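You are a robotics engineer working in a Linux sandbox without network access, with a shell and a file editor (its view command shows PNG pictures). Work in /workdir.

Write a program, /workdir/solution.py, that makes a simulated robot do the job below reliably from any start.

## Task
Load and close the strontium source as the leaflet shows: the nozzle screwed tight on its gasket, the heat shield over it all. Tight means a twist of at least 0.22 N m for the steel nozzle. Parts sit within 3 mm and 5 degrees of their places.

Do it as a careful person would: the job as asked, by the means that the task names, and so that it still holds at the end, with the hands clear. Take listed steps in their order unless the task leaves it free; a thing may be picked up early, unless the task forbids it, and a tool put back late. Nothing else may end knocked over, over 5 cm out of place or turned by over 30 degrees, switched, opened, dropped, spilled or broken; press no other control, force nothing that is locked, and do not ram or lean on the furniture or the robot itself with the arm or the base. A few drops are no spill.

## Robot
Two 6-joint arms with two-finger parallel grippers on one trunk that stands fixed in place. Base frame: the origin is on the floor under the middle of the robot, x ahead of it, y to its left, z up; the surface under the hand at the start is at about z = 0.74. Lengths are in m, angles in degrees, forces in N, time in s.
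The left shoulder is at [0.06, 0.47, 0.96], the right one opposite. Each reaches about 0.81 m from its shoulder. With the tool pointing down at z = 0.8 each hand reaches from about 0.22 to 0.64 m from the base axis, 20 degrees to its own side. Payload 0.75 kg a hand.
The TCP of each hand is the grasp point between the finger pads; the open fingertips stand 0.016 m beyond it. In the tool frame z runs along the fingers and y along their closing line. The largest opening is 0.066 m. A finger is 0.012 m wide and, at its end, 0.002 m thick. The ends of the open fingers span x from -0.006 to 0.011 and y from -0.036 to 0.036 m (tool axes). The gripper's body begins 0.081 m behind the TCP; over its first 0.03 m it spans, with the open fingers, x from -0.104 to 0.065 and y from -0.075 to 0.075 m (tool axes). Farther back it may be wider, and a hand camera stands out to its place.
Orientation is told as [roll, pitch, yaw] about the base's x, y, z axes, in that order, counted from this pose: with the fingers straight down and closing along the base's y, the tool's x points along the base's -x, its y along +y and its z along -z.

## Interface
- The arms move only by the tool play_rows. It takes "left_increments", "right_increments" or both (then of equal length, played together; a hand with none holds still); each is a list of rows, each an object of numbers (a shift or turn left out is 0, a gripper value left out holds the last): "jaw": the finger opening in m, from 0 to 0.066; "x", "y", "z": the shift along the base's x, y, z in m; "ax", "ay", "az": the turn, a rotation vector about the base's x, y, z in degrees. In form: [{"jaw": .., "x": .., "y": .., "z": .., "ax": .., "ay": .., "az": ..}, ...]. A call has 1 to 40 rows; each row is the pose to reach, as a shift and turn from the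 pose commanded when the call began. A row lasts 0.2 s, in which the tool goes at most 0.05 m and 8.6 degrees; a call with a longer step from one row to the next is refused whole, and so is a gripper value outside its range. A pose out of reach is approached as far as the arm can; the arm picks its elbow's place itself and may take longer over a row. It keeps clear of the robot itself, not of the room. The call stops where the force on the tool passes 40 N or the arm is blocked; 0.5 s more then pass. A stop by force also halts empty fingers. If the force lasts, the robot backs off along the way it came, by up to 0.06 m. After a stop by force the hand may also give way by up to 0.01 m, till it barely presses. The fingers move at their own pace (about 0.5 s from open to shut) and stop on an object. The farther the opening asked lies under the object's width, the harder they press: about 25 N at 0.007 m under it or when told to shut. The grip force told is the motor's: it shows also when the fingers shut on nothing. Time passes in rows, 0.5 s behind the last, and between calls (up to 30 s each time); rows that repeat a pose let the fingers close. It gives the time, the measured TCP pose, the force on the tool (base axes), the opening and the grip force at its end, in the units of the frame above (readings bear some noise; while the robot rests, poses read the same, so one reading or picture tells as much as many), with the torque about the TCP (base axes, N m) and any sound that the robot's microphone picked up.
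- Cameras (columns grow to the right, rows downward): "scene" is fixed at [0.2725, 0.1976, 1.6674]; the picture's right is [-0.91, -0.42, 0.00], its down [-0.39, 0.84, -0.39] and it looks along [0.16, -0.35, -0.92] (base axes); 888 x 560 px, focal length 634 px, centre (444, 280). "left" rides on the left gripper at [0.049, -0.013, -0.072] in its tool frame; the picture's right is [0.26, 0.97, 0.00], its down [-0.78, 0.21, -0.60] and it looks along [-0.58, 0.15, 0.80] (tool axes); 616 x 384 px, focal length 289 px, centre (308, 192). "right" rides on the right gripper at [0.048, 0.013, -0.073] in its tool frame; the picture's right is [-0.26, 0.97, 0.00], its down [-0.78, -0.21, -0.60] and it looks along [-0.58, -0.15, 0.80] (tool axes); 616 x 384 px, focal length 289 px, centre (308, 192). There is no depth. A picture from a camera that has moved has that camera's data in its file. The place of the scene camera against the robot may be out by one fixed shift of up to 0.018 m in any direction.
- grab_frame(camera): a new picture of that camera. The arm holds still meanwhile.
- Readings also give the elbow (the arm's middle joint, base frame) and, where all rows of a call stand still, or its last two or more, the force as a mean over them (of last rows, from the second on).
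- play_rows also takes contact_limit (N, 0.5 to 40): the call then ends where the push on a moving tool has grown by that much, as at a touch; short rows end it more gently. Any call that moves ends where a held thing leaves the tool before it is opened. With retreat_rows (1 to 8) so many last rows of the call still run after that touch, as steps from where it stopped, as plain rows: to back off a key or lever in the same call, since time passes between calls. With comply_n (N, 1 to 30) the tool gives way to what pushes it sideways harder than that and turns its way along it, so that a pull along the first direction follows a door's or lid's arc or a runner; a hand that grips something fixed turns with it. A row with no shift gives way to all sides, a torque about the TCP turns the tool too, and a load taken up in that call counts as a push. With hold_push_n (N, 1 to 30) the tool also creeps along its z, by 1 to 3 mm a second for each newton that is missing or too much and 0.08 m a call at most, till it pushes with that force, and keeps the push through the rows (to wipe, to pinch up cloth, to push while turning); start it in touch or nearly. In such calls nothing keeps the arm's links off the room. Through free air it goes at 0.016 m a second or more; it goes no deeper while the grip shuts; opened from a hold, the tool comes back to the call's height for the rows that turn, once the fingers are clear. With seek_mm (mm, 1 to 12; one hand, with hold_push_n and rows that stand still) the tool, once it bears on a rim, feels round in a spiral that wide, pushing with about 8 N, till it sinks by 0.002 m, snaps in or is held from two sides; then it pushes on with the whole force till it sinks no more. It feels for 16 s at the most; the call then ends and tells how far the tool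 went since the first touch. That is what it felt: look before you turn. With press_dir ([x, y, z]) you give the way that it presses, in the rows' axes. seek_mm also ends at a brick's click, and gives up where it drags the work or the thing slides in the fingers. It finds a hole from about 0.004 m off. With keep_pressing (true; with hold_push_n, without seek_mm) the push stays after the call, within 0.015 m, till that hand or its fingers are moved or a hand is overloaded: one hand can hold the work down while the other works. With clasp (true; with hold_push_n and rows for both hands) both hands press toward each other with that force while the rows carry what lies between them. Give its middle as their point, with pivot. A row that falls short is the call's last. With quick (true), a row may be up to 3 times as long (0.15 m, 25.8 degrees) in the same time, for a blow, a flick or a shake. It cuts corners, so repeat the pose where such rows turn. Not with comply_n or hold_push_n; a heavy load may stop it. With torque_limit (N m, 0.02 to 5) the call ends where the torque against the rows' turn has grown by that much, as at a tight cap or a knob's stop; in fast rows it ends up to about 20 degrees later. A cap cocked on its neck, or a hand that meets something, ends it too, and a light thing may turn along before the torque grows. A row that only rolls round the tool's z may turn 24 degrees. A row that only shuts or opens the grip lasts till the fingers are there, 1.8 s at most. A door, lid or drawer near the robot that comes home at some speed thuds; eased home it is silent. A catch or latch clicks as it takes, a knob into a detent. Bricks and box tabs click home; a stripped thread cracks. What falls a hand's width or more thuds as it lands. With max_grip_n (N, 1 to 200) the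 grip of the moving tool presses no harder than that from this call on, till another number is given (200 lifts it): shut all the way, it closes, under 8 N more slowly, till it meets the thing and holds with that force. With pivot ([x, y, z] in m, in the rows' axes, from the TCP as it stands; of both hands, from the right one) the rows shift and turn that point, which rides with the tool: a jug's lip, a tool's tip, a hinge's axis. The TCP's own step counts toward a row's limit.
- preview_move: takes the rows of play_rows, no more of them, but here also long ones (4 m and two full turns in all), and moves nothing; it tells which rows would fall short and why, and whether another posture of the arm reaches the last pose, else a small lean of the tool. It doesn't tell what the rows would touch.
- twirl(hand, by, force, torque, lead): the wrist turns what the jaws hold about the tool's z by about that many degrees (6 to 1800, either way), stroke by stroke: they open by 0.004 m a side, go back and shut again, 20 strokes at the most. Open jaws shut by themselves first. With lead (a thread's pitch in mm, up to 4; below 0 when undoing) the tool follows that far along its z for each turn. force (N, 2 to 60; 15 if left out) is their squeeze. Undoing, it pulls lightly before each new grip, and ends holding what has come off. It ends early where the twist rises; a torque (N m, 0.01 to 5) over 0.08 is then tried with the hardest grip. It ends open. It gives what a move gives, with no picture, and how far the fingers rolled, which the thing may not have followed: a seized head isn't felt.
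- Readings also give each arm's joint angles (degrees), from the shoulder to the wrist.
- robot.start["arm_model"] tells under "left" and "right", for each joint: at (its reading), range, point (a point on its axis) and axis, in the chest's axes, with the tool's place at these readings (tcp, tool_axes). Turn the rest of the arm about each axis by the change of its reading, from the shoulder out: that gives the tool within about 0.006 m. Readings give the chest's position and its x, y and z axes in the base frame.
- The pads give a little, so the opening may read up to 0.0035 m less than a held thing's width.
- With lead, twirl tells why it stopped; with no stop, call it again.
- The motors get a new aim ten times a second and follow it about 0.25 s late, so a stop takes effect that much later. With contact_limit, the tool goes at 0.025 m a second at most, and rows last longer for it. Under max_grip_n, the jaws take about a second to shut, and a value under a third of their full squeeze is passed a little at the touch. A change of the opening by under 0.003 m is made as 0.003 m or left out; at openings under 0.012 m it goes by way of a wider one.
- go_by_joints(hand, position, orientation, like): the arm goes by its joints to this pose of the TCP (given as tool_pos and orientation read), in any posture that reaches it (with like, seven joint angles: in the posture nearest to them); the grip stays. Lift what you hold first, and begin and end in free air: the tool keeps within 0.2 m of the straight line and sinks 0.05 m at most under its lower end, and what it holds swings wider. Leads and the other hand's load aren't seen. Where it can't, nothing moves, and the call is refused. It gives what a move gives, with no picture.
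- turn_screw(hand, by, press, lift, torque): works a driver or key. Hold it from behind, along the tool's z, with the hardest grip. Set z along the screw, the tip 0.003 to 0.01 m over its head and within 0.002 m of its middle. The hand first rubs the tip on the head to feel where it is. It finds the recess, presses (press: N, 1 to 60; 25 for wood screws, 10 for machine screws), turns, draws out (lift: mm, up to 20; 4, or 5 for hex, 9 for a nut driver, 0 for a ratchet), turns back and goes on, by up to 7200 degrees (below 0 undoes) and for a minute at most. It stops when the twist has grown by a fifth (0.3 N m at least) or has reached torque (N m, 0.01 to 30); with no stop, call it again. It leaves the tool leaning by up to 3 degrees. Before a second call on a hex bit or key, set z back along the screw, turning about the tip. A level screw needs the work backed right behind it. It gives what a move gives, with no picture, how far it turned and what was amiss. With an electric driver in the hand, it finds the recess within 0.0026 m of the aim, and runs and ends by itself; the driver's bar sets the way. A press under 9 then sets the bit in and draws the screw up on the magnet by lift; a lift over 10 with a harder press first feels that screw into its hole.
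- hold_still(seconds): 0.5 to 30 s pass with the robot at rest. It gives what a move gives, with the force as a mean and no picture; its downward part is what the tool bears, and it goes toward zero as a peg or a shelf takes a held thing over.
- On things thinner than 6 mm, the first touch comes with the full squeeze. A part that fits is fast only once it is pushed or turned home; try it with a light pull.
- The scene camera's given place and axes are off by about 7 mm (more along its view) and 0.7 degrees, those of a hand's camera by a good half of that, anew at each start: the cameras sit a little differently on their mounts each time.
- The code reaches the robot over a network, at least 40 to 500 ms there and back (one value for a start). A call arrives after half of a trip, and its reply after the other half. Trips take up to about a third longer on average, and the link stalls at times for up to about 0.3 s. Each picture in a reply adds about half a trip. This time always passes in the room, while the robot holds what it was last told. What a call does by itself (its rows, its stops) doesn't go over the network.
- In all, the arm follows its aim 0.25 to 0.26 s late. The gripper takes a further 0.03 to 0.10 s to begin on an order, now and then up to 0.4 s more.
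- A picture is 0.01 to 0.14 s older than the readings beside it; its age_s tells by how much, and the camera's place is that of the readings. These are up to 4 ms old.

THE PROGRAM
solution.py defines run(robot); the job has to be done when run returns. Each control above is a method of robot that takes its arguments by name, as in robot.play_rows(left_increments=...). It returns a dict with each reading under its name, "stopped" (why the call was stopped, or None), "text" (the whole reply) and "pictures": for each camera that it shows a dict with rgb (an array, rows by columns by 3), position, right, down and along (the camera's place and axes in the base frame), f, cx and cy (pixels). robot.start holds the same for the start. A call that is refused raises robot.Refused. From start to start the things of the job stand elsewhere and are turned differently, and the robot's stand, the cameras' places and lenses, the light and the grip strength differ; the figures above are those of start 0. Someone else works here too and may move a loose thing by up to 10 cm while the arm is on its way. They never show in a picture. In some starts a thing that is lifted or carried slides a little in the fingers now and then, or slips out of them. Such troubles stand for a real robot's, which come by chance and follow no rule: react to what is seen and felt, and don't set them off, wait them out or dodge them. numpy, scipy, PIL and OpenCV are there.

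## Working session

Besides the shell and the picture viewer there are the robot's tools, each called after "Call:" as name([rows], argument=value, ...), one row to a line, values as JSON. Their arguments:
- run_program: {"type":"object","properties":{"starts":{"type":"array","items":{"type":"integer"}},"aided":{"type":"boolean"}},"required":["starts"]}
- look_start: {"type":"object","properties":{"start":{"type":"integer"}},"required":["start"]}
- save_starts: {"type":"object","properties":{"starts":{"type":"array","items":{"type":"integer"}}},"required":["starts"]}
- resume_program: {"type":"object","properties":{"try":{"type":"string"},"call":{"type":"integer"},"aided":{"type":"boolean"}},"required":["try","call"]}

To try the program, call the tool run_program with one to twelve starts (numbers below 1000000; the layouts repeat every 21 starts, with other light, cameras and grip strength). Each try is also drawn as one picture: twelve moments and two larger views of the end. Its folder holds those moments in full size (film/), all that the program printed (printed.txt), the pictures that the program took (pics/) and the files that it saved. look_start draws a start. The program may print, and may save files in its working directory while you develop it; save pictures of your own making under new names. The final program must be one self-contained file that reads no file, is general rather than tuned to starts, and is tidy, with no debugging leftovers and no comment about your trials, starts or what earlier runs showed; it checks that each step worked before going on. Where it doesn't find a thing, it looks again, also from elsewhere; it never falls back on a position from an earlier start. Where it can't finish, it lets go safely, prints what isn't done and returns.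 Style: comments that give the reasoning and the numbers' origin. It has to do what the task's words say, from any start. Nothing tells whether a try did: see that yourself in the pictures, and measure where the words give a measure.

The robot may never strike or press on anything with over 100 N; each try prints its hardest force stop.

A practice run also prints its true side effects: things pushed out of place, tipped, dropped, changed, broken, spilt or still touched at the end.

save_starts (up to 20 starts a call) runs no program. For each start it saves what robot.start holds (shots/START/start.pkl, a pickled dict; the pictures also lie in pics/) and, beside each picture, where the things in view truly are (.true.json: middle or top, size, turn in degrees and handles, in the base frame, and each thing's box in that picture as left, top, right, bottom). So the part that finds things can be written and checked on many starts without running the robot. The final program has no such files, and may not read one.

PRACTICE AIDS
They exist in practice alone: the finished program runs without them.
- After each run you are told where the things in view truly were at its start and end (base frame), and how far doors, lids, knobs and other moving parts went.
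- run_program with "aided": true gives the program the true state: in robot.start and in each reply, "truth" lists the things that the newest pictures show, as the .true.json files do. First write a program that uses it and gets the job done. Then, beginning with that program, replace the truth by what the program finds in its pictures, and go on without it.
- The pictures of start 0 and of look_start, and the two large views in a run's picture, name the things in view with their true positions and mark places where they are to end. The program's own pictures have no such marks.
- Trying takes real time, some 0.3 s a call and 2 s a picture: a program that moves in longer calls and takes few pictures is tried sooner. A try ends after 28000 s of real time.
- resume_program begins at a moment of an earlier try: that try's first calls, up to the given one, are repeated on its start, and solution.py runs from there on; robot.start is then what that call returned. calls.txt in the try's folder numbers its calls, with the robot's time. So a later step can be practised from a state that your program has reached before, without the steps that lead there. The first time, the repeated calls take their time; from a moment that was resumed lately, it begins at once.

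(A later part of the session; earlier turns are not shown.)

```bash
cd /workdir && cat src/e_parts.py
```

```text
# ------------------------------------------------------------------- parts

# The point between the finger pads that is laid on a part's axis: their middle, 4 mm behind the tips.
PINCH = np.array([4.4, 0, 11]) * MM
# The value of max_grip_n that lifts the limit. Nozzle, shield and gasket get it; the slim parts need only 15 N.
FULL_GRIP = 200


class Part:
    """A turned part. Its frame lies in the middle of the end that goes down, with z along its axis.

    sections: (from, to, radius, colour) in mm, measured in calibrated close-ups.
    rings: further circles on its ends, as (height, radius).
    hold: (height, width) of the place where the fingers take it.
    rest: how it is laid out for the job, as (height over the mat, whether it lies).
    """

    least_score = 0.4                            # of a close fit: a part gets 0.47 or more, other things less

    def __init__(self, name, sections, rings, hold, rest=(0, False)):
        self.name = name
        self.sections = [(low * MM, high * MM, radius * MM, colour) for low, high, radius, colour in sections]
        self.rings = np.array(rings).reshape(-1, 2) * MM
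        self.grip_height, self.grip_width = np.array(hold) * MM
        self.length = self.sections[-1][1]
        self.radius = max(section[2] for section in self.sections)
        self.key = max(self.sections, key=lambda section: section[2])     # the stoutest section
        # The colour that must not be round it: most parts have the mat there, gasket and slug their black stands.
        self.apart = self.key[3] if self.key[3] in ("copper", "olive") else "bare"
        self.grip_force = FULL_GRIP if self.radius > 12 * MM else 15
        self.rests = {rest}                      # all the ways in which it may be resting
        self.pose = None                         # where it was last seen at rest
        self.score = 0                           # how well the scene camera made it out there
        self.not_at = []                         # places where a close look did not find it
        self.handled = False

    def handle(self):
        """Once the fingers have been at it, it may also stand or lie on the mat."""
        self.handled, self.not_at = True, []
        self.rests |= {(0, False), (0, self.length > self.radius)}

    def dismiss(self):
        """Something else was taken for it, or it has been moved: it is to be looked for elsewhere."""
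        self.not_at.append(self.middle(self.pose))
        self.pose = None

    def middle(self, pose):
        """The middle of the stoutest section."""
        return carry(pose, (self.key[0] + self.key[1]) / 2 * UP)

    def attitudes(self, lying):
        """The poses in which it stands or lies at the origin."""
        return [self.lying(azimuth) for azimuth in np.arange(0, 360, 15) * DEG] if lying else [np.eye(4)]

    def lying(self, azimuth):
        """Its pose when it lies at the origin with its upper end toward the azimuth."""
        return frame(self.radius * UP, about_z(azimuth) @ about_y(np.pi / 2)) @ frame(-self.middle(np.eye(4)))

    def hold(self, lean):
        """Its pose in the tool frame when the fingers take it at this lean from its axis."""
        return invert(frame(self.grip_height * UP, tool_axes(0, lean)) @ frame(-PINCH))

    def spare_holds(self):
        """Further holds, which only serve to get it out of a tight place."""
        return []

    def width(self, hold):
        """The fingers' opening at this hold."""
        return self.grip_width

    def hides(self, points, eye):
        return np.any([behind(points, eye, radius - 0.1 * MM, low + 0.05 * MM, high - 0.05 * MM)
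                       for low, high, radius, _ in self.sections], axis=0)

    def shape(self, eye):
        rows = [circle(height * UP, radius, 20) for height, radius in self.rings]
        for low, high, radius, colour in self.sections:
            change = WARM if colour in ("red", "copper") else ANY
            count = int(np.clip(radius / (0.35 * MM), 10, 50))
            rows += [circle(low * UP, radius, count), circle(high * UP, radius, count, change),
                     flanks(eye, radius, low, high, int(np.clip((high - low) / (2 * MM), 1, 20)), change)]
        rows = np.vstack(rows)
        return rows[~self.hides(rows[:, :3], eye)]

    def paint(self, eye, pixel):
        """Groups of points (points, colour, weight) that should show a colour, or with a weight below 0 should not."""
        groups, (_, _, _, main) = [], self.key
        for low, high, radius, colour in self.sections:
            side = np.vstack([circle((low + (high - low) * share) * UP, radius, 12) for share in (0.2, 0.5, 0.8)])
            points = [side[(unit(eye - side[:, :3]) * side[:, 6:9]).sum(1) > 0.3, :3]]
            for height in (low, high):
                inner = max([ring for at, ring in self.rings if at == height], default=0.4 * radius)
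                points.append(circle(height * UP, (inner + radius) / 2, 12)[:, :3])
            points = np.vstack(points)
            points = points[~self.hides(points, eye)]
            if len(points) > 3:
                groups.append((points, colour, 1.0 if colour == main else 0.3))
        rows = self.shape(eye)[::2]
        sight = unit(rows[:, :3] - eye)
        points = rows[:, :3] + unit(np.cross(sight, np.cross(rows[:, 6:9], sight))) * max(3 * pixel, 0.25 * self.radius)
        points = points[~self.hides(2 * points - eye, eye)]
        total = sum(weight for _, _, weight in groups)
        groups = [(points, colour, weight / total) for points, colour, weight in groups] + [(points, self.apart, -1.5)]
        # Only the brass tip tells the nozzle's two ends apart: it must show at one, and not at the other.
        for low, high, radius, colour in self.sections:
            if colour == "brass":
                for weight, heights in ((1, np.linspace(low, high, 3)), (-1, self.key[1] - np.linspace(low, high, 3) + 1 * MM)):
                    points = np.vstack([circle(height * UP, 0.6 * radius, 6)[:, :3] for height in heights])
                    shown = ~behind(points, eye, self.key[2], *self.key[:2])
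                    groups.append((points[shown], colour, 0.7 * weight * shown.mean()))
        return groups

    def candidates(self, view, centre, reach, lying, allowed):
        """Places on the level of the centre, within its reach, where the part may stand or lie."""
        low, high, radius, colour = self.key
        lift = (radius if lying else max(high - radius, (low + high) / 2)) * UP
        return [place - lift for place in spots(view, (colour, self.apart), radius, centre + lift, reach, allowed)]

    def credit(self, views, pose):
        """How far a fit of its outline at this pose is to be believed."""
        return 1

    def snagged(self):
        """Its attitudes when it sticks on the way into its seat."""
        return [np.eye(4)]

    def balls(self):
        """Balls (place, radius) that fill the part."""
        return np.array([[0, 0, height, radius] for low, high, radius, _ in self.sections
                         for height in np.linspace(min(low + radius, (low + high) / 2), max(high - radius, (low + high) / 2), 3)])

    def posts(self):
        """Upright cylinders (x, y, radius, top) that cover the part where it stands or lies."""
        if self.pose[2, 2] > 0.9:
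            return [[*self.pose[:2, 3], radius, self.pose[2, 3] + high] for _, high, radius, _ in self.sections]
        return [[*carry(self.pose, ball[:3])[:2], ball[3], carry(self.pose, ball[:3])[2] + ball[3]] for ball in self.balls()]


class Crucible(Part):
    """Its outline is the same both ways round; only the bore tells its ends apart."""

    def credit(self, views, pose):
        """A missing bore costs a pose some edges anyway. A bore that shows at the closed end must count against it too."""
        bore, shares = circle((0, 0, 0), self.rings[0, 1], 20), [0]
        for view in views:
            _, pixels, normals, changes = outline(view, lambda eye: bore, pose)
            if unit(view.eye - pose[:3, 3]) @ pose[:3, 2] < -0.5 and len(pixels) > 10:
                shares.append(find_edges(view, pixels, normals, changes, 1.5)[1].mean())
        return 1 - 0.25 * max(shares)


class Nozzle(Part):
    """It lies on its side, so a neighbour may leave no room for a finger beside its middle."""

    BARREL = 39.2 * MM                           # its length without the brass tip

    def hold(self, lean):
        """Heavy and stout as it is, the fingertips reach 3 mm farther past its widest."""
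        return shifted(super().hold(lean), -3 * MM * UP)

    def spare_holds(self):
        """Nearer to either end, or by the two end faces, with the fingertips 5 mm short of the brass tip."""
        along = [self.hold(lean) @ frame(shift * MM * UP) for lean in np.arange(-135, 136, 15) * DEG for shift in (-6, 8, 16)]
        ends = [frame([13.5 * MM, 0, self.BARREL / 2], about_y(-np.pi / 2) @ about_z(roll)) for roll in (-np.pi / 2, np.pi / 2)]
        return along + [invert(pinch @ frame(-PINCH)) for pinch in ends]

    def width(self, hold):
        return self.BARREL if abs(hold[1, 2]) > 0.7 else self.grip_width


class Shield(Part):
    """Its polished wall mirrors the mat, so it is told by its outline, its bright lid and its dark bore."""

    def paint(self, eye, pixel):
        (wall, _, _), *_, (around, _, _) = super().paint(eye, pixel)
        lid = np.vstack([circle(self.key[1] * UP, radius * MM, 14)[:, :3] for radius in (22, 32)])
        bore = circle(self.length * UP, 4 * MM, 6)[:, :3]
        return [(wall, "steel", 0.3), (lid[~self.hides(lid, eye)], "steel", 0.4), (bore, "black", 0.3), (around, "bare", -0.7)]

    def candidates(self, view, centre, reach, lying, allowed):
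        if lying:
            return super().candidates(view, centre, reach, lying, allowed)
        grain, found = view.grain(2.0), []
        for tile in grid(reach, 0.08) + centre:  # within a tile it looks much the same
            shifts = grid(0.06, 5 * MM)
            shifts = shifts[(np.abs(shifts) < 0.042).all(1) & allowed(tile + shifts + self.key[1] * UP)]
            if len(shifts):
                scores = likeness(view, self, frame(tile), shifts) + 2 * edge_scores(view, self.shape, frame(tile), shifts, grain)
                found.append(np.c_[tile + shifts, scores])
        found = np.vstack(found + [np.r_[centre, -np.inf]])
        return found[peaks(found[:, :3], found[:, 3], 0.04, 6), :3]


class Ring(Part):
    """A flat ring. Its edges are rounded, so only its outer and inner silhouettes are sharp."""

    least_score = 0.55                           # it gets over 0.65, but other round things up to 0.5

    def shape(self, eye):
        rows = []
        for radius, side in ((self.radius, 1), (self.rings[0, 1], -1)):
            wall = circle((0, 0, 0), radius, 40)
            wall[:, 6:9] *= side
            facing = ((eye - wall[:, :3]) * wall[:, 6:9]).sum(1) > 0
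            wall[:, 2] = np.where(facing == (eye[2] > 0), 0, self.length)
            rows.append(wall)
        return np.vstack(rows)

    def credit(self, views, pose):
        """The steel neck has the same outline, so a pose counts only as far as copper shows there.
        Glare tells nothing either way."""
        points = carry(pose, circle(self.length / 2 * UP, (self.radius + self.rings[0, 1]) / 2, 48)[:, :3])
        over = points + 3 * MM * UP              # a false fit sinks into the neck, which would hide the points themselves
        orange, dull = (sum(view.pick(view.project(points[view.shows(over)]), view.colours[colour]).sum() for view in views)
                        for colour in ("orange", "dull"))
        return min((orange + 5) / (orange + dull + 5) / 0.75, 1)

    def snagged(self):
        """Its attitudes when it may hang on the crucible's rim, which it does at up to 30 degrees."""
        return [np.eye(4)] + [frame(axes=turn(tilt * level(azimuth)))
                              for tilt in (14 * DEG, 28 * DEG) for azimuth in np.arange(0, 360, 20) * DEG]


class Plate:
    """A flat rectangle of one colour, given by its middle and half of each side."""

    def __init__(self, middle, half_width, half_length, colour, margin):
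        self.middle, self.halves = np.array(middle), np.array([half_width, half_length])
        self.colour, self.margin = colour, margin

    def shape(self, eye):
        along = np.linspace(-0.9, 0.9, 14)[:, None]
        return np.vstack([edge(self.middle + side * out + along * run, unit(run), unit(side * out), ANY)
                          for out, run in (self.halves, self.halves[::-1]) for side in (-1, 1)])

    def paint(self, eye, pixel):
        rows = self.shape(eye)
        return [(rows[:, :3] + side * self.margin * rows[:, 6:9], self.colour, weight)
                for side, weight in ((-0.6, 1.0), (1.0, -1.0))]


# The leaflet is a card tent: half its depth, half its length and its height. Its frame lies on the table
# under the ridge, with x pointing away from the robot; the lower half of its front is looked for.
LEAFLET = np.array([0.0965, 0.21, 0.265])
LEAFLET_FRONT = Plate(LEAFLET * [-0.75, 0, 0.25], LEAFLET * [0.25, 0, 0.25], LEAFLET * [0, 1, 0], "bare", 0.012)
# The loading block's top. The slug stands 4 mm over the table in a hole 57 mm from the block's middle.
BLOCK_TOP = Plate(22 * MM * UP, (0, 21 * MM, 0), (76 * MM, 0, 0), "black", 0.012)
SLUG_HOLE = np.array([57, 0, 4]) * MM
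# The gasket lies 18 mm over the table on the shoulder of its peg.
PEG, PEG_SHOULDER = Part("peg", [(0, 4.5, 24, "black"), (4.5, 18, 11.3, "black")], [], (0, 0)), 18 * MM


def likeness(view, thing, pose, shifts, grain=None):
    """For each shift of the pose, how well the picture's colours, and its edges if given, fit the thing (to 1)."""
    scores = np.zeros(len(shifts))
    for points, colour, weight in thing.paint(carry(invert(pose), view.eye), norm(pose[:3, 3] - view.eye) / view.focal):
        if len(points):
            scores += weight * view.pick(view.project(carry(pose, points) + shifts[:, None]), view.colours[colour]).mean(1)
    return scores if grain is None else (scores + edge_scores(view, thing.shape, pose, shifts, grain)) / 2


def spots(view, colours, size, centre, reach, allowed):
    """The places, on the level of the centre, where a patch of this radius and the first colour stands out
    most from the second colour."""
    line = np.arange(-reach, reach, size / 3)
    places = np.stack(np.meshgrid(line, line, [0.0]), -1)[:, :, 0] + centre
    inner, outer = (view.pick(view.project(places), view.colours[colour]).astype(np.float32) for colour in colours)
    contrast = (cv2.GaussianBlur((inner + outer) / 2, (0, 0), 1.8) - cv2.GaussianBlur(outer, (0, 0), 5)).ravel()
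    places = places.reshape(-1, 3)
    kept = np.flatnonzero((contrast > 0.03) & (norm(places - centre) < reach))
    kept = [index for batch in np.array_split(kept, len(kept) // 5000 + 1) for index in batch[allowed(places[batch])]]
    return places[kept][peaks(places[kept], contrast[kept], 1.5 * size, 16)] if kept else []


def best_match(view, thing, poses, reach, grain):
    """The best (score, pose) of a thing within a level shift of one of these poses."""
    found = []
    for pose in poses:
        shifts = grid(reach, reach / 4)
        scores = likeness(view, thing, pose, shifts)
        found.append((scores.max(), shifted(pose, shifts[scores.argmax()])))
    finer = []
    for _, pose in sorted(found, key=lambda match: -match[0])[:4]:
        shifts = grid(reach / 2, reach / 12)
        scores = likeness(view, thing, pose, shifts, grain)
        finer.append((scores.max(), shifted(pose, shifts[scores.argmax()])))
    return max(finer, key=lambda match: match[0])


def find_part(view, part, centre, reach, lying, allowed):
    """Matches (score, pose) of a part that stands or lies on the level of the centre."""
    attitudes = part.attitudes(lying)
    grain = view.grain(np.clip(0.08 * part.radius / norm(centre - view.eye) * view.focal, 1, 2.5))
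    return [best_match(view, part, [shifted(pose, place) for pose in attitudes], 0.5 * part.radius + 3 * MM, grain)
            for place in part.candidates(view, centre, reach, lying, allowed)]


def best_fit(views, part, poses, shifts, spread, colours=True):
    """The best (score, fit) of a part in close views, starting from these poses and shifts.

    spread: a function that gives the covariance of a pose. colours: whether the part has the mat behind it.
    The score is the mean of the likeness and the fit's share.
    """
    grains = [view.grain(2.0) for view in views]

    def likings(pose, shifts):
        """The scores by the edges alone, and by edges and colours."""
        edges = np.mean([edge_scores(view, part.shape, pose, shifts, grain) for view, grain in zip(views, grains)], axis=0)
        if not colours:
            return [edges]
        # Some lights make a stand look like its part, so the colours can only speak for a pose, not against it.
        return [edges, (edges + np.mean([np.maximum(likeness(view, part, pose, shifts), 0) for view in views], axis=0)) / 2]

    starts = []
    for scores in np.swapaxes([likings(pose, shifts) for pose in poses], 0, 1):
        found = [(row[index], shifted(pose, shifts[index])) for pose, row in zip(poses, scores) for index in peaks(shifts, row, 4 * MM, 4)]
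        found = sorted(found, key=lambda match: -match[0])[:60]
        starts += [pose for _, pose in sorted(found, key=lambda match: -match[0] * part.credit(views, match[1]))[:8]]
    fits = [fit_shape(views, part.shape, pose, spread(pose)) for pose in starts]
    # A pose that is mostly hidden must not win with the few edges that it has left.
    enough = 1 + 0.8 * np.median([sum(len(outline(view, part.shape, pose)[0]) for view in views) for pose in poses])
    scores = [(fit.share + likings(fit.pose, np.zeros((1, 3)))[-1][0]) / 2 * min(fit.count / enough, 1) * part.credit(views, fit.pose)
              for fit in fits]
    return max(scores), fits[np.argmax(scores)]


def fit_resting(views, part, place, reach):
    """The (score, fit) of a part whose middle lies within a level shift of a place, in any way that it may rest."""
    poses = [shifted(pose, [*(place - part.middle(pose))[:2], TABLE + height])
             for height, lying in part.rests for pose in part.attitudes(lying)]

    def spread(pose):
        swing = 8 * DEG if tilt_of(pose) > 45 * DEG else 0.1 * DEG
        return spread_about(pose, frame(part.middle(pose)), [5 * MM, 5 * MM, 1.2 * MM, 0.3 * DEG, 0.3 * DEG, swing])

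    pixel = norm(place - views[-1].eye) / views[-1].focal
    return best_fit(views, part, poses, grid(reach, (3 if len(poses) < 5 else 5) * pixel), spread)


def fit_held(views, part, hold, slide, swing):
    """The (score, fit) of a part in the hand whose camera took the last view.

    Midway between the fingers, it may slide along their faces and swing about their closing line.
    """
    tool = views[-1].tool
    pinch, hold = tool @ frame(PINCH), shifted(hold, carry(hold, part.grip_height * UP) * [0, -1, 0])
    poses = [pinch @ frame(axes=about_y(angle)) @ frame(-PINCH) @ hold for angle in np.arange(-swing, swing + DEG, 3 * DEG)]
    shifts = grid(slide, 1.2 * MM)[:, [0, 2, 1]] @ tool[:3, :3].T
    sigmas = [4 * MM, 0.8 * MM, 4 * MM, 2 * DEG, 6 * DEG, 2 * DEG]
    return best_fit(views, part, poses, shifts, lambda pose: spread_about(pose, pinch, sigmas), colours=False)


def fit_seated(views, part, seat, low, high):
    """The (score, fit) of a part that sticks in its seat, between these heights over its proper place."""
    middle = (low + high) / 2
    poses = [shifted(seat.pose, middle * UP) @ attitude for attitude in (part.snagged() if low > 0 else [np.eye(4)])]
    # The fit of the flat gasket at home must keep its height, or it sinks onto the lines of the thread below.
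    height = 2 * MM if low > 0 else min(2 * MM, part.length / 5)
    gate, sigmas = frame(seat.at(seat.gate)), [0.5 * MM, 0.5 * MM, height, 2 * DEG, 2 * DEG, 0.1 * DEG]
    return best_fit(views, part, poses, np.outer(np.arange(low, high + MM / 2, MM) - middle, UP),
                    lambda pose: spread_about(pose, gate, sigmas), colours=False)


def find_leaflet(view, source):
    """It stands behind the source and faces the robot, give or take 30 degrees."""
    shifts, found = grid(0.24, 0.008), []
    for angle in np.arange(-30, 31, 3) * DEG:
        pose = frame([source[0, 3] + 0.28, source[1, 3], TABLE], about_z(angle))
        scores = likeness(view, LEAFLET_FRONT, pose, shifts)
        found.append((scores.max(), shifted(pose, shifts[scores.argmax()])))
    pose = max(found, key=lambda match: match[0])[1]
    return best_match(view, LEAFLET_FRONT, [pose @ frame(axes=about_z(k * DEG)) for k in (-2, -1, 0, 1, 2)], 0.012, view.grain(1.5))


def find_block(view, slug, centre, reach, allowed):
    """The loading block's (score, pose), turned so that the slug is at the end that its x axis points to."""
    grain, turns = view.grain(1.2), [about_z(angle) for angle in np.arange(0, 180, 6) * DEG]
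    matches = [best_match(view, BLOCK_TOP, [frame(place - BLOCK_TOP.middle, axes) for axes in turns], 0.035, grain)
               for place in spots(view, ("black", "bare"), 0.035, centre + BLOCK_TOP.middle, reach, allowed)]
    if not matches:
        return 0, None
    score, pose = max(matches, key=lambda match: match[0])
    score, pose = best_match(view, BLOCK_TOP, [pose @ frame(axes=about_z(k * DEG)) for k in (-3, -1, 1, 3)], 0.012, grain)
    ends = [pose, pose @ frame(axes=about_z(np.pi))]
    return score, max(ends, key=lambda end: best_match(view, slug, [end @ frame(SLUG_HOLE)], 0.008, grain)[0])


def make_parts():
    heater = [(0, 32, 3.75, "steel"), (32, 47, 6, "red")]
    return [Part("first heater", heater, [], (40, 12)),
            Part("second heater", heater, [], (40, 12)),
            Crucible("crucible", [(0, 47.3, 9, "white")], [(47.3, 6.1)], (41, 18)),
            Part("slug", [(0, 53.2, 5.9, "olive")], [(54.2, 4.9)], (48, 12), (SLUG_HOLE[2], False)),
            Ring("gasket", [(0, 1.7, 13.25, "copper")], [(1.7, 9.55), (0, 9.55)], (1.5, 26.5), (PEG_SHOULDER, False)),
            Nozzle("nozzle", [(0, 37, 17.5, "steel"), (39.2, 44, 4.4, "brass")], [(0, 13.6), (10.3, 17.5), (39.2, 15.6)],
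                   (28, 35), (0, True)),
            Shield("shield", [(0, 92.5, 38.2, "steel"), (92.5, 115, 14, "steel")], [(115, 8.8)], (103, 28))]
```

```bash
cd /workdir && cat src/c_vision.py
```

```text
# ------------------------------------------------------------------ vision

# A finger in the tool frame, with y counted from its inner face; fitted to hand-camera pictures at several
# openings. Its outline there is made of three straight edges (start, direction, length, way out): the ridge
# on the camera's side, the tip and the far edge of the inner face. Two convex pieces cover all of it.
FINGER_EDGES = [((9.6, 2.3, 13.5), (0.2, 0.43, -1), 20, (0.3, 1, 0.3)), ((1, 0, 15.1), (1, 0, 0), 7, (0, 0, 1)),
                ((-1, 0.1, 13.5), (-0.35, 0.1, -1), 34, (-1, 0, 0))]
FINGER_PIECES = [np.array(piece) * MM for piece in (
    [(0, 0, 15.1), (9.3, 0, 15.1), (9.3, 1.9, 15.1), (0, 1.9, 15.1),
     (22, 6, -50), (22, 30, -50), (-23, 6, -50), (-23, 30, -50)],
    [(x, y, z) for x, z in ((18, -30), (26, -42), (29, -52), (25, -62), (-25, -62)) for y in (6, 33)])]
FINGER_PLANES = [ConvexHull(piece).equations for piece in FINGER_PIECES]


class View:
    """A picture with its camera's pose; that of a hand camera follows the arm's calibration."""

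    def __init__(self, picture, arm=None):
        self.rgb = cv2.GaussianBlur(np.asarray(picture["rgb"], np.float32), (0, 0), 0.6)
        self.focal = picture["f"]
        # The given centre counts from the picture's corner, an index from the first pixel's middle.
        self.centre = np.array([picture["cx"], picture["cy"]]) - 0.5
        self.size = np.array(self.rgb.shape[1::-1])
        self.pose = frame(picture["position"], Rotation.from_matrix(
            np.array([picture["right"], picture["down"], picture["along"]]).T).as_matrix())
        self.arm = arm
        self.screens = []                        # functions that tell which points other things hide from an eye
        self.fingers = np.zeros(self.rgb.shape[:2], np.uint8)
        self.maps = {}                           # the colours, worked out once for all copies of the view
        if arm:
            self.joints, self.width = inverse(arm.name, self.pose @ invert(arm.given_mount)), arm.width
            self.refresh()

    def refresh(self):
        """Take over the arm's present calibration, and mask its fingers."""
        self.tool = self.arm.pose_at(self.joints)
        self.pose = self.tool @ self.arm.mount
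        self.fingers[:] = 0
        for bit, side in ((1, -1), (2, 1)):
            mask = np.zeros_like(self.fingers)
            for piece in FINGER_PIECES:
                corners = self.project(carry(self.tool, (piece + [0, self.width / 2, 0]) * [1, side, 1]))
                cv2.fillConvexPoly(mask, cv2.convexHull(np.round(corners).astype(np.int32)), bit)
            self.fingers |= cv2.dilate(mask, np.ones((5, 5), np.uint8))

    def moved(self, motion):
        """The same picture with its camera's pose corrected."""
        view = copy.copy(self)
        view.pose = motion @ self.pose
        if self.arm:
            view.tool = motion @ self.tool
        return view

    @property
    def eye(self):
        return self.pose[:3, 3]

    def project(self, points):
        seen = (np.asarray(points) - self.eye) @ self.pose[:3, :3]
        return seen[..., :2] / np.maximum(seen[..., 2:], 1e-3) * self.focal + self.centre

    def ray(self, pixels):
        flat = (np.asarray(pixels, float) - self.centre) / self.focal
        return np.concatenate([flat, np.ones_like(flat[..., :1])], -1) @ self.pose[:3, :3].T

    def on_level(self, pixels, height):
        ray = self.ray(pixels)
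        return self.eye + ray * ((height - self.eye[2]) / np.minimum(ray[..., 2:], -1e-3))

    def shows(self, points):
        """Which points lie in the picture and not behind a finger or a screen."""
        pixels = self.project(points)
        clear = ((pixels > 3) & (pixels < self.size - 4)).all(-1)
        if self.arm:
            covered = self.pick(pixels, self.fingers)
            across = carry(invert(self.tool), points)[..., 1]
            for bit, side in ((1, -1), (2, 1)):
                outside = np.maximum(side * across, side * self.arm.mount[1, 3]) > self.width / 2
                clear &= ~(outside & (covered & bit > 0))
        for hides in self.screens:
            clear &= ~hides(points, self.eye)
        return clear

    def sample(self, pixels, image=None):
        image = self.rgb if image is None else image
        where = [pixels[..., 1], pixels[..., 0]]
        if image.ndim == 2:
            return map_coordinates(image, where, order=1, mode="nearest")
        return np.stack([self.sample(pixels, image[..., k]) for k in range(image.shape[2])], -1)

    def pick(self, pixels, image):
        """The nearest pixels' values, zero outside the picture."""
        index = np.clip(pixels + 0.5, 0, self.size - 1).astype(np.int32)
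        return image[index[..., 1], index[..., 0]] * (np.abs(pixels - index).max(-1) < 1)

    def grain(self, blur):
        """Edge direction as a complex number of twice the normal's angle, of length 1 on any clear edge."""
        across, down = (cv2.Sobel(self.rgb, -1, *order) / 8 for order in ((1, 0), (0, 1)))
        field = ((across + 1j * down) ** 2).sum(-1)
        field = field / (np.abs(field) + 60) * (self.fingers == 0)
        return cv2.GaussianBlur(field.real, (0, 0), blur) + 1j * cv2.GaussianBlur(field.imag, (0, 0), blur)

    @property
    def colours(self):
        """How well each pixel fits each colour (0 to 1). The green mat tells the light's cast and strength."""
        if self.maps:
            return self.maps
        red, green, blue = np.moveaxis(np.log(self.rgb + 4), -1, 0)
        warmth, blueness = red - green, blue - green
        mat = (warmth < min(np.percentile(warmth, 4) + 0.12, -0.03)) & (blueness < -0.05) & (green > 3.7)
        if mat.sum() < 500:
            mat = warmth <= np.percentile(warmth, 4)
        # In white light the mat has 0.3 less red and 0.25 less blue than green, on this log scale.
        warmth, blueness = warmth - np.median(warmth[mat]) - 0.3, blueness - np.median(blueness[mat]) - 0.25
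        light = green - np.median(green[mat])

        def ramp(value, zero, one):
            return np.clip((value - zero) / (one - zero), 0, 1)

        bare = ramp(warmth, -0.2, -0.1)
        grey = bare * ramp(warmth, 0.3, 0.15) * ramp(blueness, -0.6, -0.4)
        glare = ramp(self.rgb[..., 0], 225, 245)     # polished copper that mirrors a lamp shows white
        orange = ramp(warmth, 0.1, 0.25) * ramp(blueness + 0.3 * warmth, -0.05, -0.2)
        maps = {"bare": bare, "red": ramp(warmth, 0.3, 0.7) * ramp(blueness + 0.3 * warmth, -0.3, -0.1),
                "orange": orange, "dull": (1 - orange) * ramp(self.rgb[..., 0], 220, 190), "copper": np.maximum(orange, glare),
                "brass": ramp(warmth, -0.15, 0) * ramp(blueness, -0.4, -0.65), "white": grey * ramp(light, -0.1, 0.3),
                "steel": grey * ramp(light, -0.6, -0.25), "olive": grey * ramp(light, -0.55, -0.15),
                "black": grey * ramp(light, -0.1, -0.4)}
        # Patches much larger than the nozzle's tip or the gasket are the yellow tape, paper or the source.
        for colour, size in (("brass", 14 * MM), ("copper", 40 * MM)):
            _, patch, boxes, _ = cv2.connectedComponentsWithStats((maps[colour] > 0.1).astype(np.uint8))
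            maps[colour] = maps[colour] * (boxes[:, 2:4].max(1) < 12 + size * self.focal / (self.eye[2] - TABLE))[patch]
        self.maps.update({colour: fit * (self.fingers == 0) for colour, fit in maps.items()})
        return self.maps


# How the colour changes across an edge, going outward. ANY takes whichever change is strongest.
ANY = (0.0, 0.0, 0.0)
DARK = (0.58, 0.58, 0.58)
BRIGHT = (-0.58, -0.58, -0.58)
WARM = (-1.0, 0.5, 0.5)


def edge(points, along, outward, change):
    """Samples of an edge, a row each: place, direction of the edge, way out of the thing, colour change."""
    return np.hstack([np.broadcast_to(part, np.shape(points)) for part in (points, along, outward, change)])


def circle(centre, radius, count, change=ANY):
    angle = (np.arange(count) + 0.5) * 2 * np.pi / count
    out = np.c_[np.cos(angle), np.sin(angle), np.zeros(count)]
    return edge(np.asarray(centre) + radius * out, np.cross(UP, out), out, change)


def flanks(eye, radius, low, high, count, change=ANY):
    """The two lines where the sight grazes an upright cylinder."""
    if norm(eye[:2]) < radius * 1.05:
        return np.zeros((0, 12))
    heights = (low + (high - low) * (np.arange(count) + 0.5) / count)[:, None] * UP
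    outs = [level(bearing(eye) + side * np.arccos(radius / norm(eye[:2]))) for side in (-1, 1)]
    return np.vstack([edge(heights + radius * out, UP, out, change) for out in outs])


def behind(points, eye, radius, low, high, centre=(0, 0)):
    """Which points an upright cylinder hides from the eye."""
    sight = eye - points
    start = points[..., :2] - centre
    rise = np.where(np.abs(sight[..., 2]) < 1e-9, 1e-9, sight[..., 2])
    ends = np.clip([(low - points[..., 2]) / rise, (high - points[..., 2]) / rise], 0, 1)
    first, last = ends.min(0), ends.max(0)
    nearest = np.clip(-(start * sight[..., :2]).sum(-1) / ((sight[..., :2] ** 2).sum(-1) + 1e-12), first, last)
    return (last > first + 1e-4) & (norm(start + nearest[..., None] * sight[..., :2]) < radius)


def outline(view, shape, pose):
    """A shape's visible edge samples in a view: points in the base frame, pixels, outward normals, changes."""
    rows = shape(carry(invert(pose), view.eye))
    points = carry(pose, rows[:, :3])
    pixels = view.project(points)
    along = unit(view.project(points + rows[:, 3:6] @ pose[:3, :3].T * 1e-4) - pixels)
    normals = np.c_[along[:, 1], -along[:, 0]]
    out = view.project(points + rows[:, 6:9] @ pose[:3, :3].T * 1e-4) - pixels
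    normals *= np.where((out * normals).sum(1) < 0, -1, 1)[:, None]
    keep = view.shows(points)
    return points[keep], pixels[keep], normals[keep], rows[keep, 9:]


def find_edges(view, pixels, normals, changes, reach):
    """How far along its normal each sample's edge lies (pixels), and whether there is one."""
    steps = np.arange(-reach - 1, reach + 1.01, 0.5)
    colours = view.sample(pixels[:, None] + steps[:, None] * normals[:, None])
    slope, steps = colours[:, 2:] - colours[:, :-2], steps[1:-1]
    score = np.where(changes.any(1)[:, None], (slope * changes[:, None]).sum(-1), norm(slope))
    peak = np.zeros_like(score)
    peak[:, 1:-1] = score[:, 1:-1] * (score[:, 1:-1] >= np.maximum(score[:, 2:], score[:, :-2]))
    best = np.clip((peak * np.exp(-0.5 * (steps / reach) ** 2)).argmax(1), 1, len(steps) - 2)
    index = np.arange(len(pixels))
    before, top, after = (score[index, best + k] for k in (-1, 0, 1))
    offset = steps[best] + 0.25 * (before - after) / np.minimum(before - 2 * top + after, -1e-6)
    return offset, peak[index, best] > 5      # grain alone changes by less than 5 grey levels a pixel


def edge_scores(view, shape, pose, shifts, grain):
    """For each shift of the pose, how well the picture's edges run along the shape's (about 0 to 1)."""
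    points, _, normals, _ = outline(view, shape, pose)
    if not len(points):
        return np.zeros(len(shifts))
    facing = (normals[:, 0] - 1j * normals[:, 1]) ** 2
    return np.concatenate([(view.pick(view.project(points + part[:, None]), grain) * facing).real.mean(1)
                           for part in np.array_split(shifts, len(shifts) // 2000 + 1)])


def peaks(places, scores, apart, count):
    """The indices of the best scores whose places lie well apart."""
    scores, best = np.array(scores), []
    while len(best) < count and np.isfinite(scores.max()):
        best.append(scores.argmax())
        scores[norm(places - places[best[-1]]) < apart] = -np.inf
    return best


def grid(radius, step):
    """Level shifts that fill a disc."""
    line = np.arange(-np.ceil(radius / step), np.ceil(radius / step) + 1) * step
    shifts = np.stack(np.meshgrid(line, line, [0.0]), -1).reshape(-1, 3)
    return shifts[norm(shifts) <= radius + 1e-9]


class Fit:
    """A fitted pose, its information matrix, and the share of the shape's edges found where they belong."""

    def __init__(self, pose, information, share, count):
        self.pose, self.information, self.share, self.count = pose, information, share, count

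    @property
    def place(self):
        return self.pose[:3, 3]


def fit_shape(views, shape, pose, spread, reaches=(6, 4, 3, 2, 2), expected=None):
    """Move a shape until its edges lie on those of the pictures.

    spread: how far each of the six parts of the pose may be from the expected pose (one sigma).
    """
    expected = pose if expected is None else expected
    prior = np.diag(1 / np.square(spread)) if np.ndim(spread) == 1 else np.linalg.inv(spread)
    for reach in reaches:
        slopes, offsets, total = [np.zeros((0, 6))], [np.zeros(0)], 0
        for view in views:
            points, pixels, normals, changes = outline(view, shape, pose)
            if len(points):
                offset, found = find_edges(view, pixels, normals, changes, reach)
                pull = np.stack([((view.project(points + step) - pixels) * normals).sum(1)
                                 for step in np.eye(3) * 1e-5], 1) / 1e-5
                slopes.append(np.hstack([pull, np.cross(points - pose[:3, 3], pull)])[found])
                offsets.append(offset[found])
                total += len(points)
        slope, offset = np.vstack(slopes), np.concatenate(offsets)
        # Neighbouring samples share their errors, so each counts as if it were a pixel or more off.
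        sigma, step, away = max(1.0, reach / 2), np.zeros(6), gap(expected, pose)
        for scale in (reach, reach / 2, reach / 4, reach / 4, reach / 4):
            weight = 1 / (1 + ((offset - slope @ step) / scale) ** 2) / sigma ** 2
            information = slope.T * weight @ slope
            step = np.linalg.solve(information + prior, slope.T * weight @ offset - prior @ away)
        pose = nudged(pose, step)
    good = (np.abs(offset - slope @ step) < 0.8).sum()
    return Fit(pose, information, good / max(total, 1), total)


def finger_shape(width):
    rows = []
    for start, direction, length, outward in FINGER_EDGES:
        points = (np.array(start) + np.outer(np.linspace(0, length, 4 + length // 2), direction)) * MM + [0, width / 2, 0]
        for mirror in ([1, -1, 1], [1, 1, 1]):
            rows.append(edge(points * mirror, unit(np.multiply(direction, mirror)), np.multiply(outward, mirror), ANY))
    return lambda eye: np.vstack(rows)


def unmasked(view):
    view = copy.copy(view)
    view.fingers = np.zeros_like(view.fingers)
    return view


def find_mount(views):
    """A hand camera's rough pose in the tool frame, from views of the empty fingers.

    It sits up to 9 mm across its line of sight and 16 mm along it from its given place. At any one opening
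    other edges of the fingers fit nearly as well as their outline, so the views must be at several.
    """
    shifts = np.vstack([grid(10 * MM, 0.8 * MM) + depth * MM * UP for depth in range(-16, 17)])
    scores = sum(edge_scores(view, finger_shape(view.width), view.tool, shifts @ view.pose[:3, :3].T, view.grain(1.5))
                 for view in map(unmasked, views))
    return views[0].arm.mount @ frame(-shifts[scores.argmax()])


def fit_fingers(view):
    """Fit the empty fingers in a hand camera's view; the fit's pose is the tool's."""
    return fit_shape([unmasked(view)], finger_shape(view.width), view.tool, [2 * MM] * 3 + [0.4 * DEG] * 3, (4, 3, 2, 2))


# ------------------------------------------------------------------ source
# Sizes measured in calibrated hand-camera pictures. The source's frame lies in the middle of the
# copper body's top face, its y axis through the two heater holes.

BODY_RADIUS, BODY_HEIGHT, BODY_TOP = 35 * MM, 36.3 * MM, TABLE + 74 * MM
NECK_RADIUS, NECK_HEIGHT, BORE_RADIUS = 13.35 * MM, 14.2 * MM, 9.2 * MM
HOLES = np.array([[0, -27.25, 0], [0, 27.25, 0]]) * MM
FLANGE_RADIUS = 51.5 * MM
SCREWS = np.array([(x, y, 0) for x in (-51, 51) for y in (-51, 51)]) * MM      # in the corners of the base plate
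DOTS = np.array([46 * MM * level(k * np.pi / 4) - BODY_HEIGHT * UP for k in range(8)])


def source_shape(eye, marks=True):
    """The source's edges; without its marks (holes and dots) it looks the same however it is turned."""
    foot = circle(-BODY_HEIGHT * UP, BODY_RADIUS, 50, WARM)
    flange = np.vstack([circle(-BODY_HEIGHT * UP, FLANGE_RADIUS, 40)] + [circle(dot, 3 * MM, 8, DARK) for dot in DOTS if marks])
    rows = np.vstack([circle((0, 0, 0), BODY_RADIUS, 60), foot[((eye - foot[:, :3]) * foot[:, 6:9]).sum(1) > 0],
                      flanks(eye, BODY_RADIUS, -BODY_HEIGHT, 0, 6, WARM),
                      flange[~behind(flange[:, :3], eye, BODY_RADIUS + 1.5 * MM, -BODY_HEIGHT, 0)]]
                     + [circle(hole, 4.05 * MM, 10, DARK) for hole in HOLES if marks])
    rows = rows[~behind(rows[:, :3], eye, NECK_RADIUS + 1.5 * MM, 0, NECK_HEIGHT)]
    return np.vstack([rows, circle(NECK_HEIGHT * UP, NECK_RADIUS, 24), circle(NECK_HEIGHT * UP, BORE_RADIUS, 18, DARK)])


def plain_source_shape(eye):
    return source_shape(eye, marks=False)


def source_turn(view, pose):
    """Turn the source's pose about its axis until the two holes and the flange's dots fall on dark spots."""
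    grey = view.rgb.mean(-1)
    size = 3 * MM / norm(pose[:3, 3] - view.eye) * view.focal
    spots = cv2.GaussianBlur(grey, (0, 0), size * 0.5) - cv2.GaussianBlur(grey, (0, 0), size * 1.5)

    def darkness(angle):
        turned = pose @ frame(axes=about_z(angle))
        eye, marks = carry(invert(turned), view.eye), np.vstack([HOLES, HOLES, DOTS])
        marks = marks[~behind(marks, eye, BODY_RADIUS, -BODY_HEIGHT, 0) & ~behind(marks, eye, NECK_RADIUS, 0, NECK_HEIGHT)]
        return view.sample(view.project(carry(turned, marks)), spots).sum()

    return pose @ frame(axes=about_z(min(np.arange(-90, 90, 1.5) * DEG, key=darkness)))


def first_source_fit(view, pose):
    """Fit the source in a view whose camera may still be centimetres and several degrees off."""
    sight = pose[:3, 3] - view.eye
    across = grid(0.06, 0.008 * norm(sight)) @ view.pose[:3, :3].T
    shifts = np.vstack([across + sight * farther for farther in np.arange(-0.15, 0.16, 0.03)])
    scores = edge_scores(view, plain_source_shape, pose, shifts, view.grain(2.0))
    fits = []
    for index in peaks(shifts, scores, 0.008, 8):
        start = fit_shape([view], plain_source_shape, shifted(pose, shifts[index]), [0.01] * 3 + [4 * DEG] * 3,
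                          (6, 5, 4, 3)).pose
        fits.append(fit_shape([view], source_shape, source_turn(view, start), [0.01] * 3 + [5 * DEG] * 3))
    return max(fits, key=lambda fit: fit.share)


def source_from_above(view):
    """Find the source in the scene picture, anywhere that the hands can work."""
    red, green, blue = np.moveaxis(view.rgb, -1, 0)
    copper = np.clip((red - green) / (red + 20) / 0.25, 0, 1) * np.clip(((red - blue) / (red + 20) - 0.3) / 0.2, 0, 1)
    grain, best = view.grain(1.0), []
    for tile in grid(0.3, 0.08) + [0.47, 0, BODY_TOP]:
        shifts = grid(0.06, 2 * MM)
        scores = edge_scores(view, plain_source_shape, frame(tile), shifts, grain)
        ring = circle(tile, 25 * MM, 16)[:, :3]
        scores += 0.3 * view.pick(view.project(ring + shifts[:, None]), copper).mean(1)
        best.append((scores.max(), tile + shifts[scores.argmax()]))
    score, place = max(best, key=lambda found: found[0])
    return source_turn(view, frame(place)), score
```

```bash
cd /workdir && cat src/g_plan.py; cat tmp/rp.py; cat dev.py | head -60; ls shots | wc -l; ls runs | tr '\n' ' ' | cut -c1-3000
```

```text
# The fingers open by this much more than a part's width to take it, and to let it go.
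TAKING_ROOM, LEAVING_ROOM = 14 * MM, 7 * MM
# The hand comes and goes along its fingers by this much, and lifts a part by as much.
BACK_OFF = 45 * MM
# A screwing stroke, which lies evenly about the line from the shoulder.
STROKE = 90 * DEG


class Seat:
    """Where a part goes. Heights are those of its lower end: where the close fit begins (gate),
    and where it clears all that stands round the seat (clear)."""

    def __init__(self, pose, gate, clear):
        self.pose, self.place, self.gate, self.clear = pose, pose[:3, 3], gate, clear

    def at(self, height):
        return np.r_[self.place[:2], height]


def backed(tool, by=BACK_OFF):
    return shifted(tool, -by * tool[:3, 2])


def alike(hold, other):
    """Whether a plan that was made for one hold also serves for the other."""
    return near(invert(hold), invert(other), 7 * MM, 8 * DEG)


def outward(arm, place):
    return bearing(place - SHOULDER[arm.name])


def awkwardness(arm, tools):
    """What it costs to bring the tool to these poses: about 1 for a posture that is just comfortable."""
    costs = []
    for tool in tools:
        joints = arm.joints_for(tool)
        if ease(joints) < 1 * DEG:
            return np.inf
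        costs.append((max(0, 25 * DEG - ease(joints)) / (10 * DEG)) ** 2 + (joints[3] / (70 * DEG)) ** 2 + (joints[5] / (90 * DEG)) ** 2)
    return max(costs)


def tightness(arm, clearance, states):
    """What it costs that the hand comes near to things in these states (tool pose, opening)."""
    least = min(clearance(arm_balls(arm, arm.joints_for(tool), width)) for tool, width in states)
    return np.inf if least < 0 else (max(0, 6 * MM - least) / (2.5 * MM)) ** 2


def disfavour(room, index):
    """After each setback, another third of the options is favoured, and more strongly."""
    return min(room.retries, 3) * ((index + room.retries) % 3 > 0)


def cheapest(options, extra):
    """The least (cost, option), where each (cost, option) gets an extra cost that is slow to work out."""
    best = (np.inf, None)
    for cost, option in sorted(options, key=lambda pair: pair[0]):
        if cost >= best[0]:
            break
        best = min(best, (cost + extra(option), option), key=lambda pair: pair[0])
    return best


def spun_tools(pose, hold):
    """The tool's poses all round a part's axis."""
    return [pose @ frame(axes=about_z(spin)) @ invert(hold) for spin in np.arange(0, 360, 7.5) * DEG]


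def plan_taking(room, arm, part, hold):
    """The (cost, tool pose) for taking a part from where it rests."""
    clearance, width = room.checker(), part.width(hold) + TAKING_ROOM
    tools = spun_tools(part.pose, hold)
    # Fingers that do not close level bring the lower one down on the mat.
    options = [(awkwardness(arm, [tool, backed(tool), shifted(tool, BACK_OFF * UP)]) + (tool[2, 1] / 0.3) ** 2
                + disfavour(room, index // 4), tool) for index, tool in enumerate(tools)]
    return cheapest(options, lambda tool: tightness(arm, clearance, [(tool, width), (backed(tool, 0.02), width), (backed(tool), OPEN)]))


def plan_seating(room, arm, part, hold, seat):
    """The (cost, tool pose) for letting a part go at its seat, or a little over it where the fingers have no room."""
    clearance, options = room.checker(but=part), []
    for tool in spun_tools(seat.pose, hold):
        cost = awkwardness(arm, [tool, shifted(tool, (seat.clear + 0.025 - seat.place[2]) * UP), backed(tool)])
        options += [(cost + (drop / (5 * MM)) ** 2, shifted(tool, drop * UP)) for drop in np.array([0, 2, 4, 6, 9, 12, 16]) * MM
                    if drop <= max(seat.gate - seat.place[2] - 4 * MM, 4 * MM)]
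    widths = [part.width(hold), part.width(hold) + LEAVING_ROOM]
    return cheapest(options, lambda tool: tightness(arm, clearance, itertools.product([tool, backed(tool, 0.02)], widths)))


def plan_hold(room, part, seat=None):
    """The (cost, (arm, hold)) that serves best where the part rests and, if one is given, at its seat."""
    def cost_of(option):
        arm, hold = option
        cost = plan_taking(room, arm, part, hold)[0]
        return cost + plan_seating(room, arm, part, hold, seat)[0] if seat and np.isfinite(cost) else cost

    # At a lean of 15 degrees the hand's own camera sees both the part's lower end and its seat.
    # A part that is only to be put elsewhere is best taken from straight above.
    wished = 15 * DEG if seat else tilt_of(part.pose)
    holds = [(((lean - wished) / (25 * DEG)) ** 2, part.hold(lean)) for lean in np.arange(-90, 136, 7.5) * DEG]
    holds += [] if seat else [(4, hold) for hold in part.spare_holds()]
    return cheapest([(cost, (arm, hold)) for arm in room.arms for cost, hold in holds], cost_of)


def in_the_way(room, part, seat, others):
    """The other part, if there is one, but for which this one could go straight to its seat, or else at all."""
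    for goal in (seat, None):
        if plan_hold(room, part, goal)[1]:
            return None
        for other in others:
            emptier = copy.copy(room)
            emptier.parts = [one for one in room.parts if one is not other]
            if plan_hold(emptier, part, goal)[1]:
                return other
    return None


def plan_grasp(room, part, seat):
    """The (arm, tool pose, hold) for taking a part, or None. If no hold serves at its seat, it must be put down on the way."""
    cost, option = plan_hold(room, part, seat)
    option = option or plan_hold(room, part)[1]
    if option is None:
        return None
    arm, hold = option
    LOG('   plan', part.name, arm.name, round(np.arctan2(-hold[0, 2], -hold[2, 2]) / DEG), 'cost %.1f' % cost)
    return arm, plan_taking(room, arm, part, hold)[1], hold


def plan_resting(room, arm, seat):
    """The tool's pose for putting its part on a free spot of the mat, from where the seat is easily reached."""
    part, options = arm.part, []
    posts = np.vstack([room.posts(), [*room.source[:2, 3], 0.075, 0]])
    for index, (reach, azimuth) in enumerate(itertools.product(np.arange(0.3, 0.55, 0.05), np.arange(0, 81, 8) * DEG)):
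        azimuth *= -SIDE[arm.name]
        place = np.r_[(SHOULDER[arm.name] + reach * level(azimuth))[:2], TABLE]
        space = min(room.over_leaflet(place), *(norm(posts[:, :2] - place[:2]) - posts[:, 2]))
        # If it cannot be stood up, it lies with its lower end away from the arm: leaning outward, the hand can right it.
        for pose, extent in ((frame(place), part.radius), (shifted(part.lying(azimuth + np.pi), place), part.length / 2)):
            if room.on_mat(place, extent + 0.03) and space > extent + 0.035:
                cost, tool = plan_seating(room, arm, part, arm.hold, Seat(pose, pose[2, 3], pose[2, 3] + 0.02))
                # Within 0.1 m of another thing, a tall part would be in the hand's way.
                crowding = max(extent + 0.1 - space, 0) / 0.02 * part.length / 0.1
                options.append((cost + crowding ** 2 + disfavour(room, index), tool))

    def onward(tool):
        rested = copy.copy(part)
        rested.pose = tool @ arm.hold
        return min(plan_hold(room, rested, seat)[0], 100)

    tool = cheapest(sorted(options, key=lambda option: option[0])[:8], onward)[1]
    if tool is None:
        raise Trouble("there is no place to put the %s down" % part.name)
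    return tool


def plan_turning(room, pinch):
    """The arm and the tool's pose that begin a screwing stroke: as upright as the arm reaches with ease."""
    for lean, arm in itertools.product(np.arange(0, 41, 1) * DEG, sorted(room.arms, key=lambda arm: norm(pinch - SHOULDER[arm.name]))):
        tool = frame(pinch, tool_axes(outward(arm, pinch) + STROKE / 2, lean)) @ frame(-PINCH)
        # At an elbow under 50 degrees the hand's height is erratic, and friction alone reads as 25 N at the tool.
        # A leaning hand rises and sinks in each stroke, though, so the two are traded off.
        if arm.joints_for(tool)[2] > 58 * DEG - 0.8 * lean and ease(arm.joints_for(backed(tool))) > 0:
            return arm, tool
    raise Trouble("no hand can turn the nozzle")


def swivelled(arm, axis, facing):
    """The joints that keep the pinch on an upright axis while the hand faces another way.

    Shoulder and elbow, which stick and jump, stay as they are. So the wrist keeps to its circle round the
    waist, where that meets the line through the axis along the facing, and the hand leans to reach the axis.
    """
    shoulder, wrist = SHOULDER[arm.name], carry(arm.pose, -HAND * UP)
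    along, aside = (about_z(-facing) @ (axis - shoulder))[:2]
    short = along - np.sqrt(norm((wrist - shoulder)[:2]) ** 2 - aside ** 2)
    axes = tool_axes(facing, np.arcsin((short + PINCH[0]) / (HAND + PINCH[2])))
    return arm.joints_for(frame(np.r_[axis[:2], wrist[2]] - short * level(facing) + HAND * axes[:, 2], axes))
"""Rebuild a Job at a call of a logged run (state from the last snapshot)."""
import sys,time; sys.path.insert(0,'/workdir')
from dev import *
m=load();np.set_printoptions(suppress=True,precision=2,linewidth=200)
MM,DEG,UP=m.MM,m.DEG,m.UP
class R: pass
def restore(m,J,st):
    P={p.name:p for p in J.parts}
    for a,x in zip(J.arms,st['arms']):
        for k in('zero','aim','jaw','mount','given_mount','hold'): setattr(a,k,x[k])
        a.home=x.get('home',m.PARKED[a.name]);a.adrift=x.get('adrift',True);'adrift' in x and vars(a.friction).update(x['fr']);a.part=P.get(x['part'])
    for p,x in zip(J.parts,st['parts']): vars(p).update(x)
    J.room.source,J.room.leaflet,J.scene_error=st['source'],st['leaflet'],st['err']
    J.room.stands={P[k]:v for k,v in st['stands'].items()};J.seated=[P[k] for k in st['seated']]
def job_at(s,c,K,call):
    r=R();r.start=s;J=m.Job(r)
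    S=[k for k in K if k['tag']=='state'];S=[k for k in S if k['call']<=call] or S[:1]
    restore(m,J,pickle.loads(S[-1]['extra']))
    o=next(o for _,_,o in c[call-1::-1] if 'left_width' in o)
    for a in J.arms: a.take(o)
    J.A={a.name:a for a in J.arms};J.P={p.name:p for p in J.parts}
    return J
def kept_view(J,c,k):
    n=max(i+1 for i in range(k['call']) if c[i][0]=='grab_frame' and c[i][1]['camera']==k['arm'])
    v=viewof(m,J.A,c,n);J.A[k['arm']].joints=v.joints.copy();return v.moved(k['pose']@m.invert(v.pose))
def truths(c,call,part):
    return [t for x in c[max(call-2,0):call] for t in x[2].get('truth',[]) if t['name'].endswith(part.name.split()[-1]) and 'centre' in t][::-1]
def world_off(J):
    y=J.room.source[1,3];return np.array([.475,min([.165,.065,.015,-.085,-.035,.115,-.135,-.185,.215],key=lambda v:abs(v-y)),.8145])-J.room.source[:3,3]
RUNS=sorted(f.split("/")[-2] for f in glob.glob("/workdir/runs/0[1-9]*/log.pkl") if "016_" not in f and "011_" not in f and "013_" not in f)
import sys,glob,pickle,types
def load(extra=()):
    m=types.ModuleType('sol');src=''.join(open(f).read() for f in sorted(glob.glob('/workdir/src/[a-y]_*.py')))
    open('/workdir/tmp/_all.py','w').write(src)
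    m.LOG=lambda *a:None;m.KEEP=m.LOG;m.SNAP=m.LOG;m.TRUE=m.LOG
    exec(compile(src,'/workdir/tmp/_all.py','exec'),m.__dict__);return m
import cv2,numpy as np
def runlog(d):
    start,calls,keep=pickle.loads(b''.join(open(f,'rb').read() for f in sorted(glob.glob(f'/workdir/runs/{d}/log.pkl*'))))
    return start,calls,keep
def picture(calls,n):
    p=dict(next(iter(calls[n-1][2]['pictures'].values())));p['rgb']=cv2.imdecode(p['rgb'],1);return p
def sheet(ims,cols,path='/workdir/tmp/a.png'):
    ims=list(ims)
    while len(ims)%cols: ims.append(np.zeros_like(ims[0]))
    cv2.imwrite(path,np.vstack([np.hstack(ims[k:k+cols]) for k in range(0,len(ims),cols)]))
class _R: pass
def fakearms(m,start):
    r=_R();r.start=start;return {n:m.Arm(r,n) for n in m.SIDE}
def viewof(m,A,calls,n):
    """view of call n (1-based count as in KEEP)"""
    cam=calls[n-1][1]['camera'];p=picture(calls,n)
    if cam not in A: return m.View(p)
    A[cam].width=next(o[cam+'_width'] for _,_,o in calls[n-1::-1] if cam+'_width' in o)
    return m.View(p,A[cam])
def overlay(m,v,items,box=None,zoom=2,mask=False,gamma=1.):
    """items: (shape,pose) ; box=(cx,cy,w,h)"""
    im=(np.clip(v.rgb[...,::-1]/255,0,1)**gamma*255).astype(np.uint8)
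    if mask: im[(v.fingers>0)&(cv2.erode(v.fingers,np.ones((3,3),np.uint8))==0)]=(255,0,255)
    cx,cy,w,h=box or (im.shape[1]/2,im.shape[0]/2,im.shape[1],im.shape[0]);x0,y0=int(cx-w/2),int(cy-h/2)
    z=cv2.warpAffine(im,np.array([[zoom,0,(.5-x0)*zoom-.5],[0,zoom,(.5-y0)*zoom-.5]],float),(int(w*zoom),int(h*zoom)),flags=cv2.INTER_CUBIC)
    for k,(sh,P) in enumerate(items):
        for p in m.outline(v,sh,P)[1]: cv2.circle(z,tuple(np.round((p+.5-[x0,y0])*zoom-.5).astype(int).tolist()),1,[(255,255,0),(0,255,255),(255,0,255)][k%3],-1)
    return z
100
003_start2 004_start0 004_start2 005_start11 005_start14 005_start18 005_start2 006_start13 006_start18 007_start11 007_start14 007_start16 007_start2 007_start4 007_start6 008_start4 009_start4 010_start11 010_start14 010_start16 010_start2 010_start4 010_start6 011_start6 012_start11 012_start14 012_start16 012_start2 012_start3 012_start7 013_start11 014_start11 014_start3 015_start1 015_start10 015_start12 015_start15 015_start17 015_start19 015_start20 015_start35 015_start37 015_start5 015_start8 015_start9 016_start17 017_start1 017_start10 017_start12 017_start17 017_start19 017_start35 017_start37 017_start46 017_start48 017_start49 017_start53 017_start9 018_start1 018_start42 018_start44 018_start45 018_start47 018_start49 018_start50 018_start55 018_start57 018_start60 018_start62 018_start9 022_start28 022_start42 022_start45 022_start57 022_start67 022_start69 022_start73 022_start74 022_start75 022_start77 022_start79 022_start9 023_start101 023_start102 023_start103 023_start104 023_start85 023_start86 023_start87 023_start89 023_start90 023_start92 023_start96 023_start97 
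```

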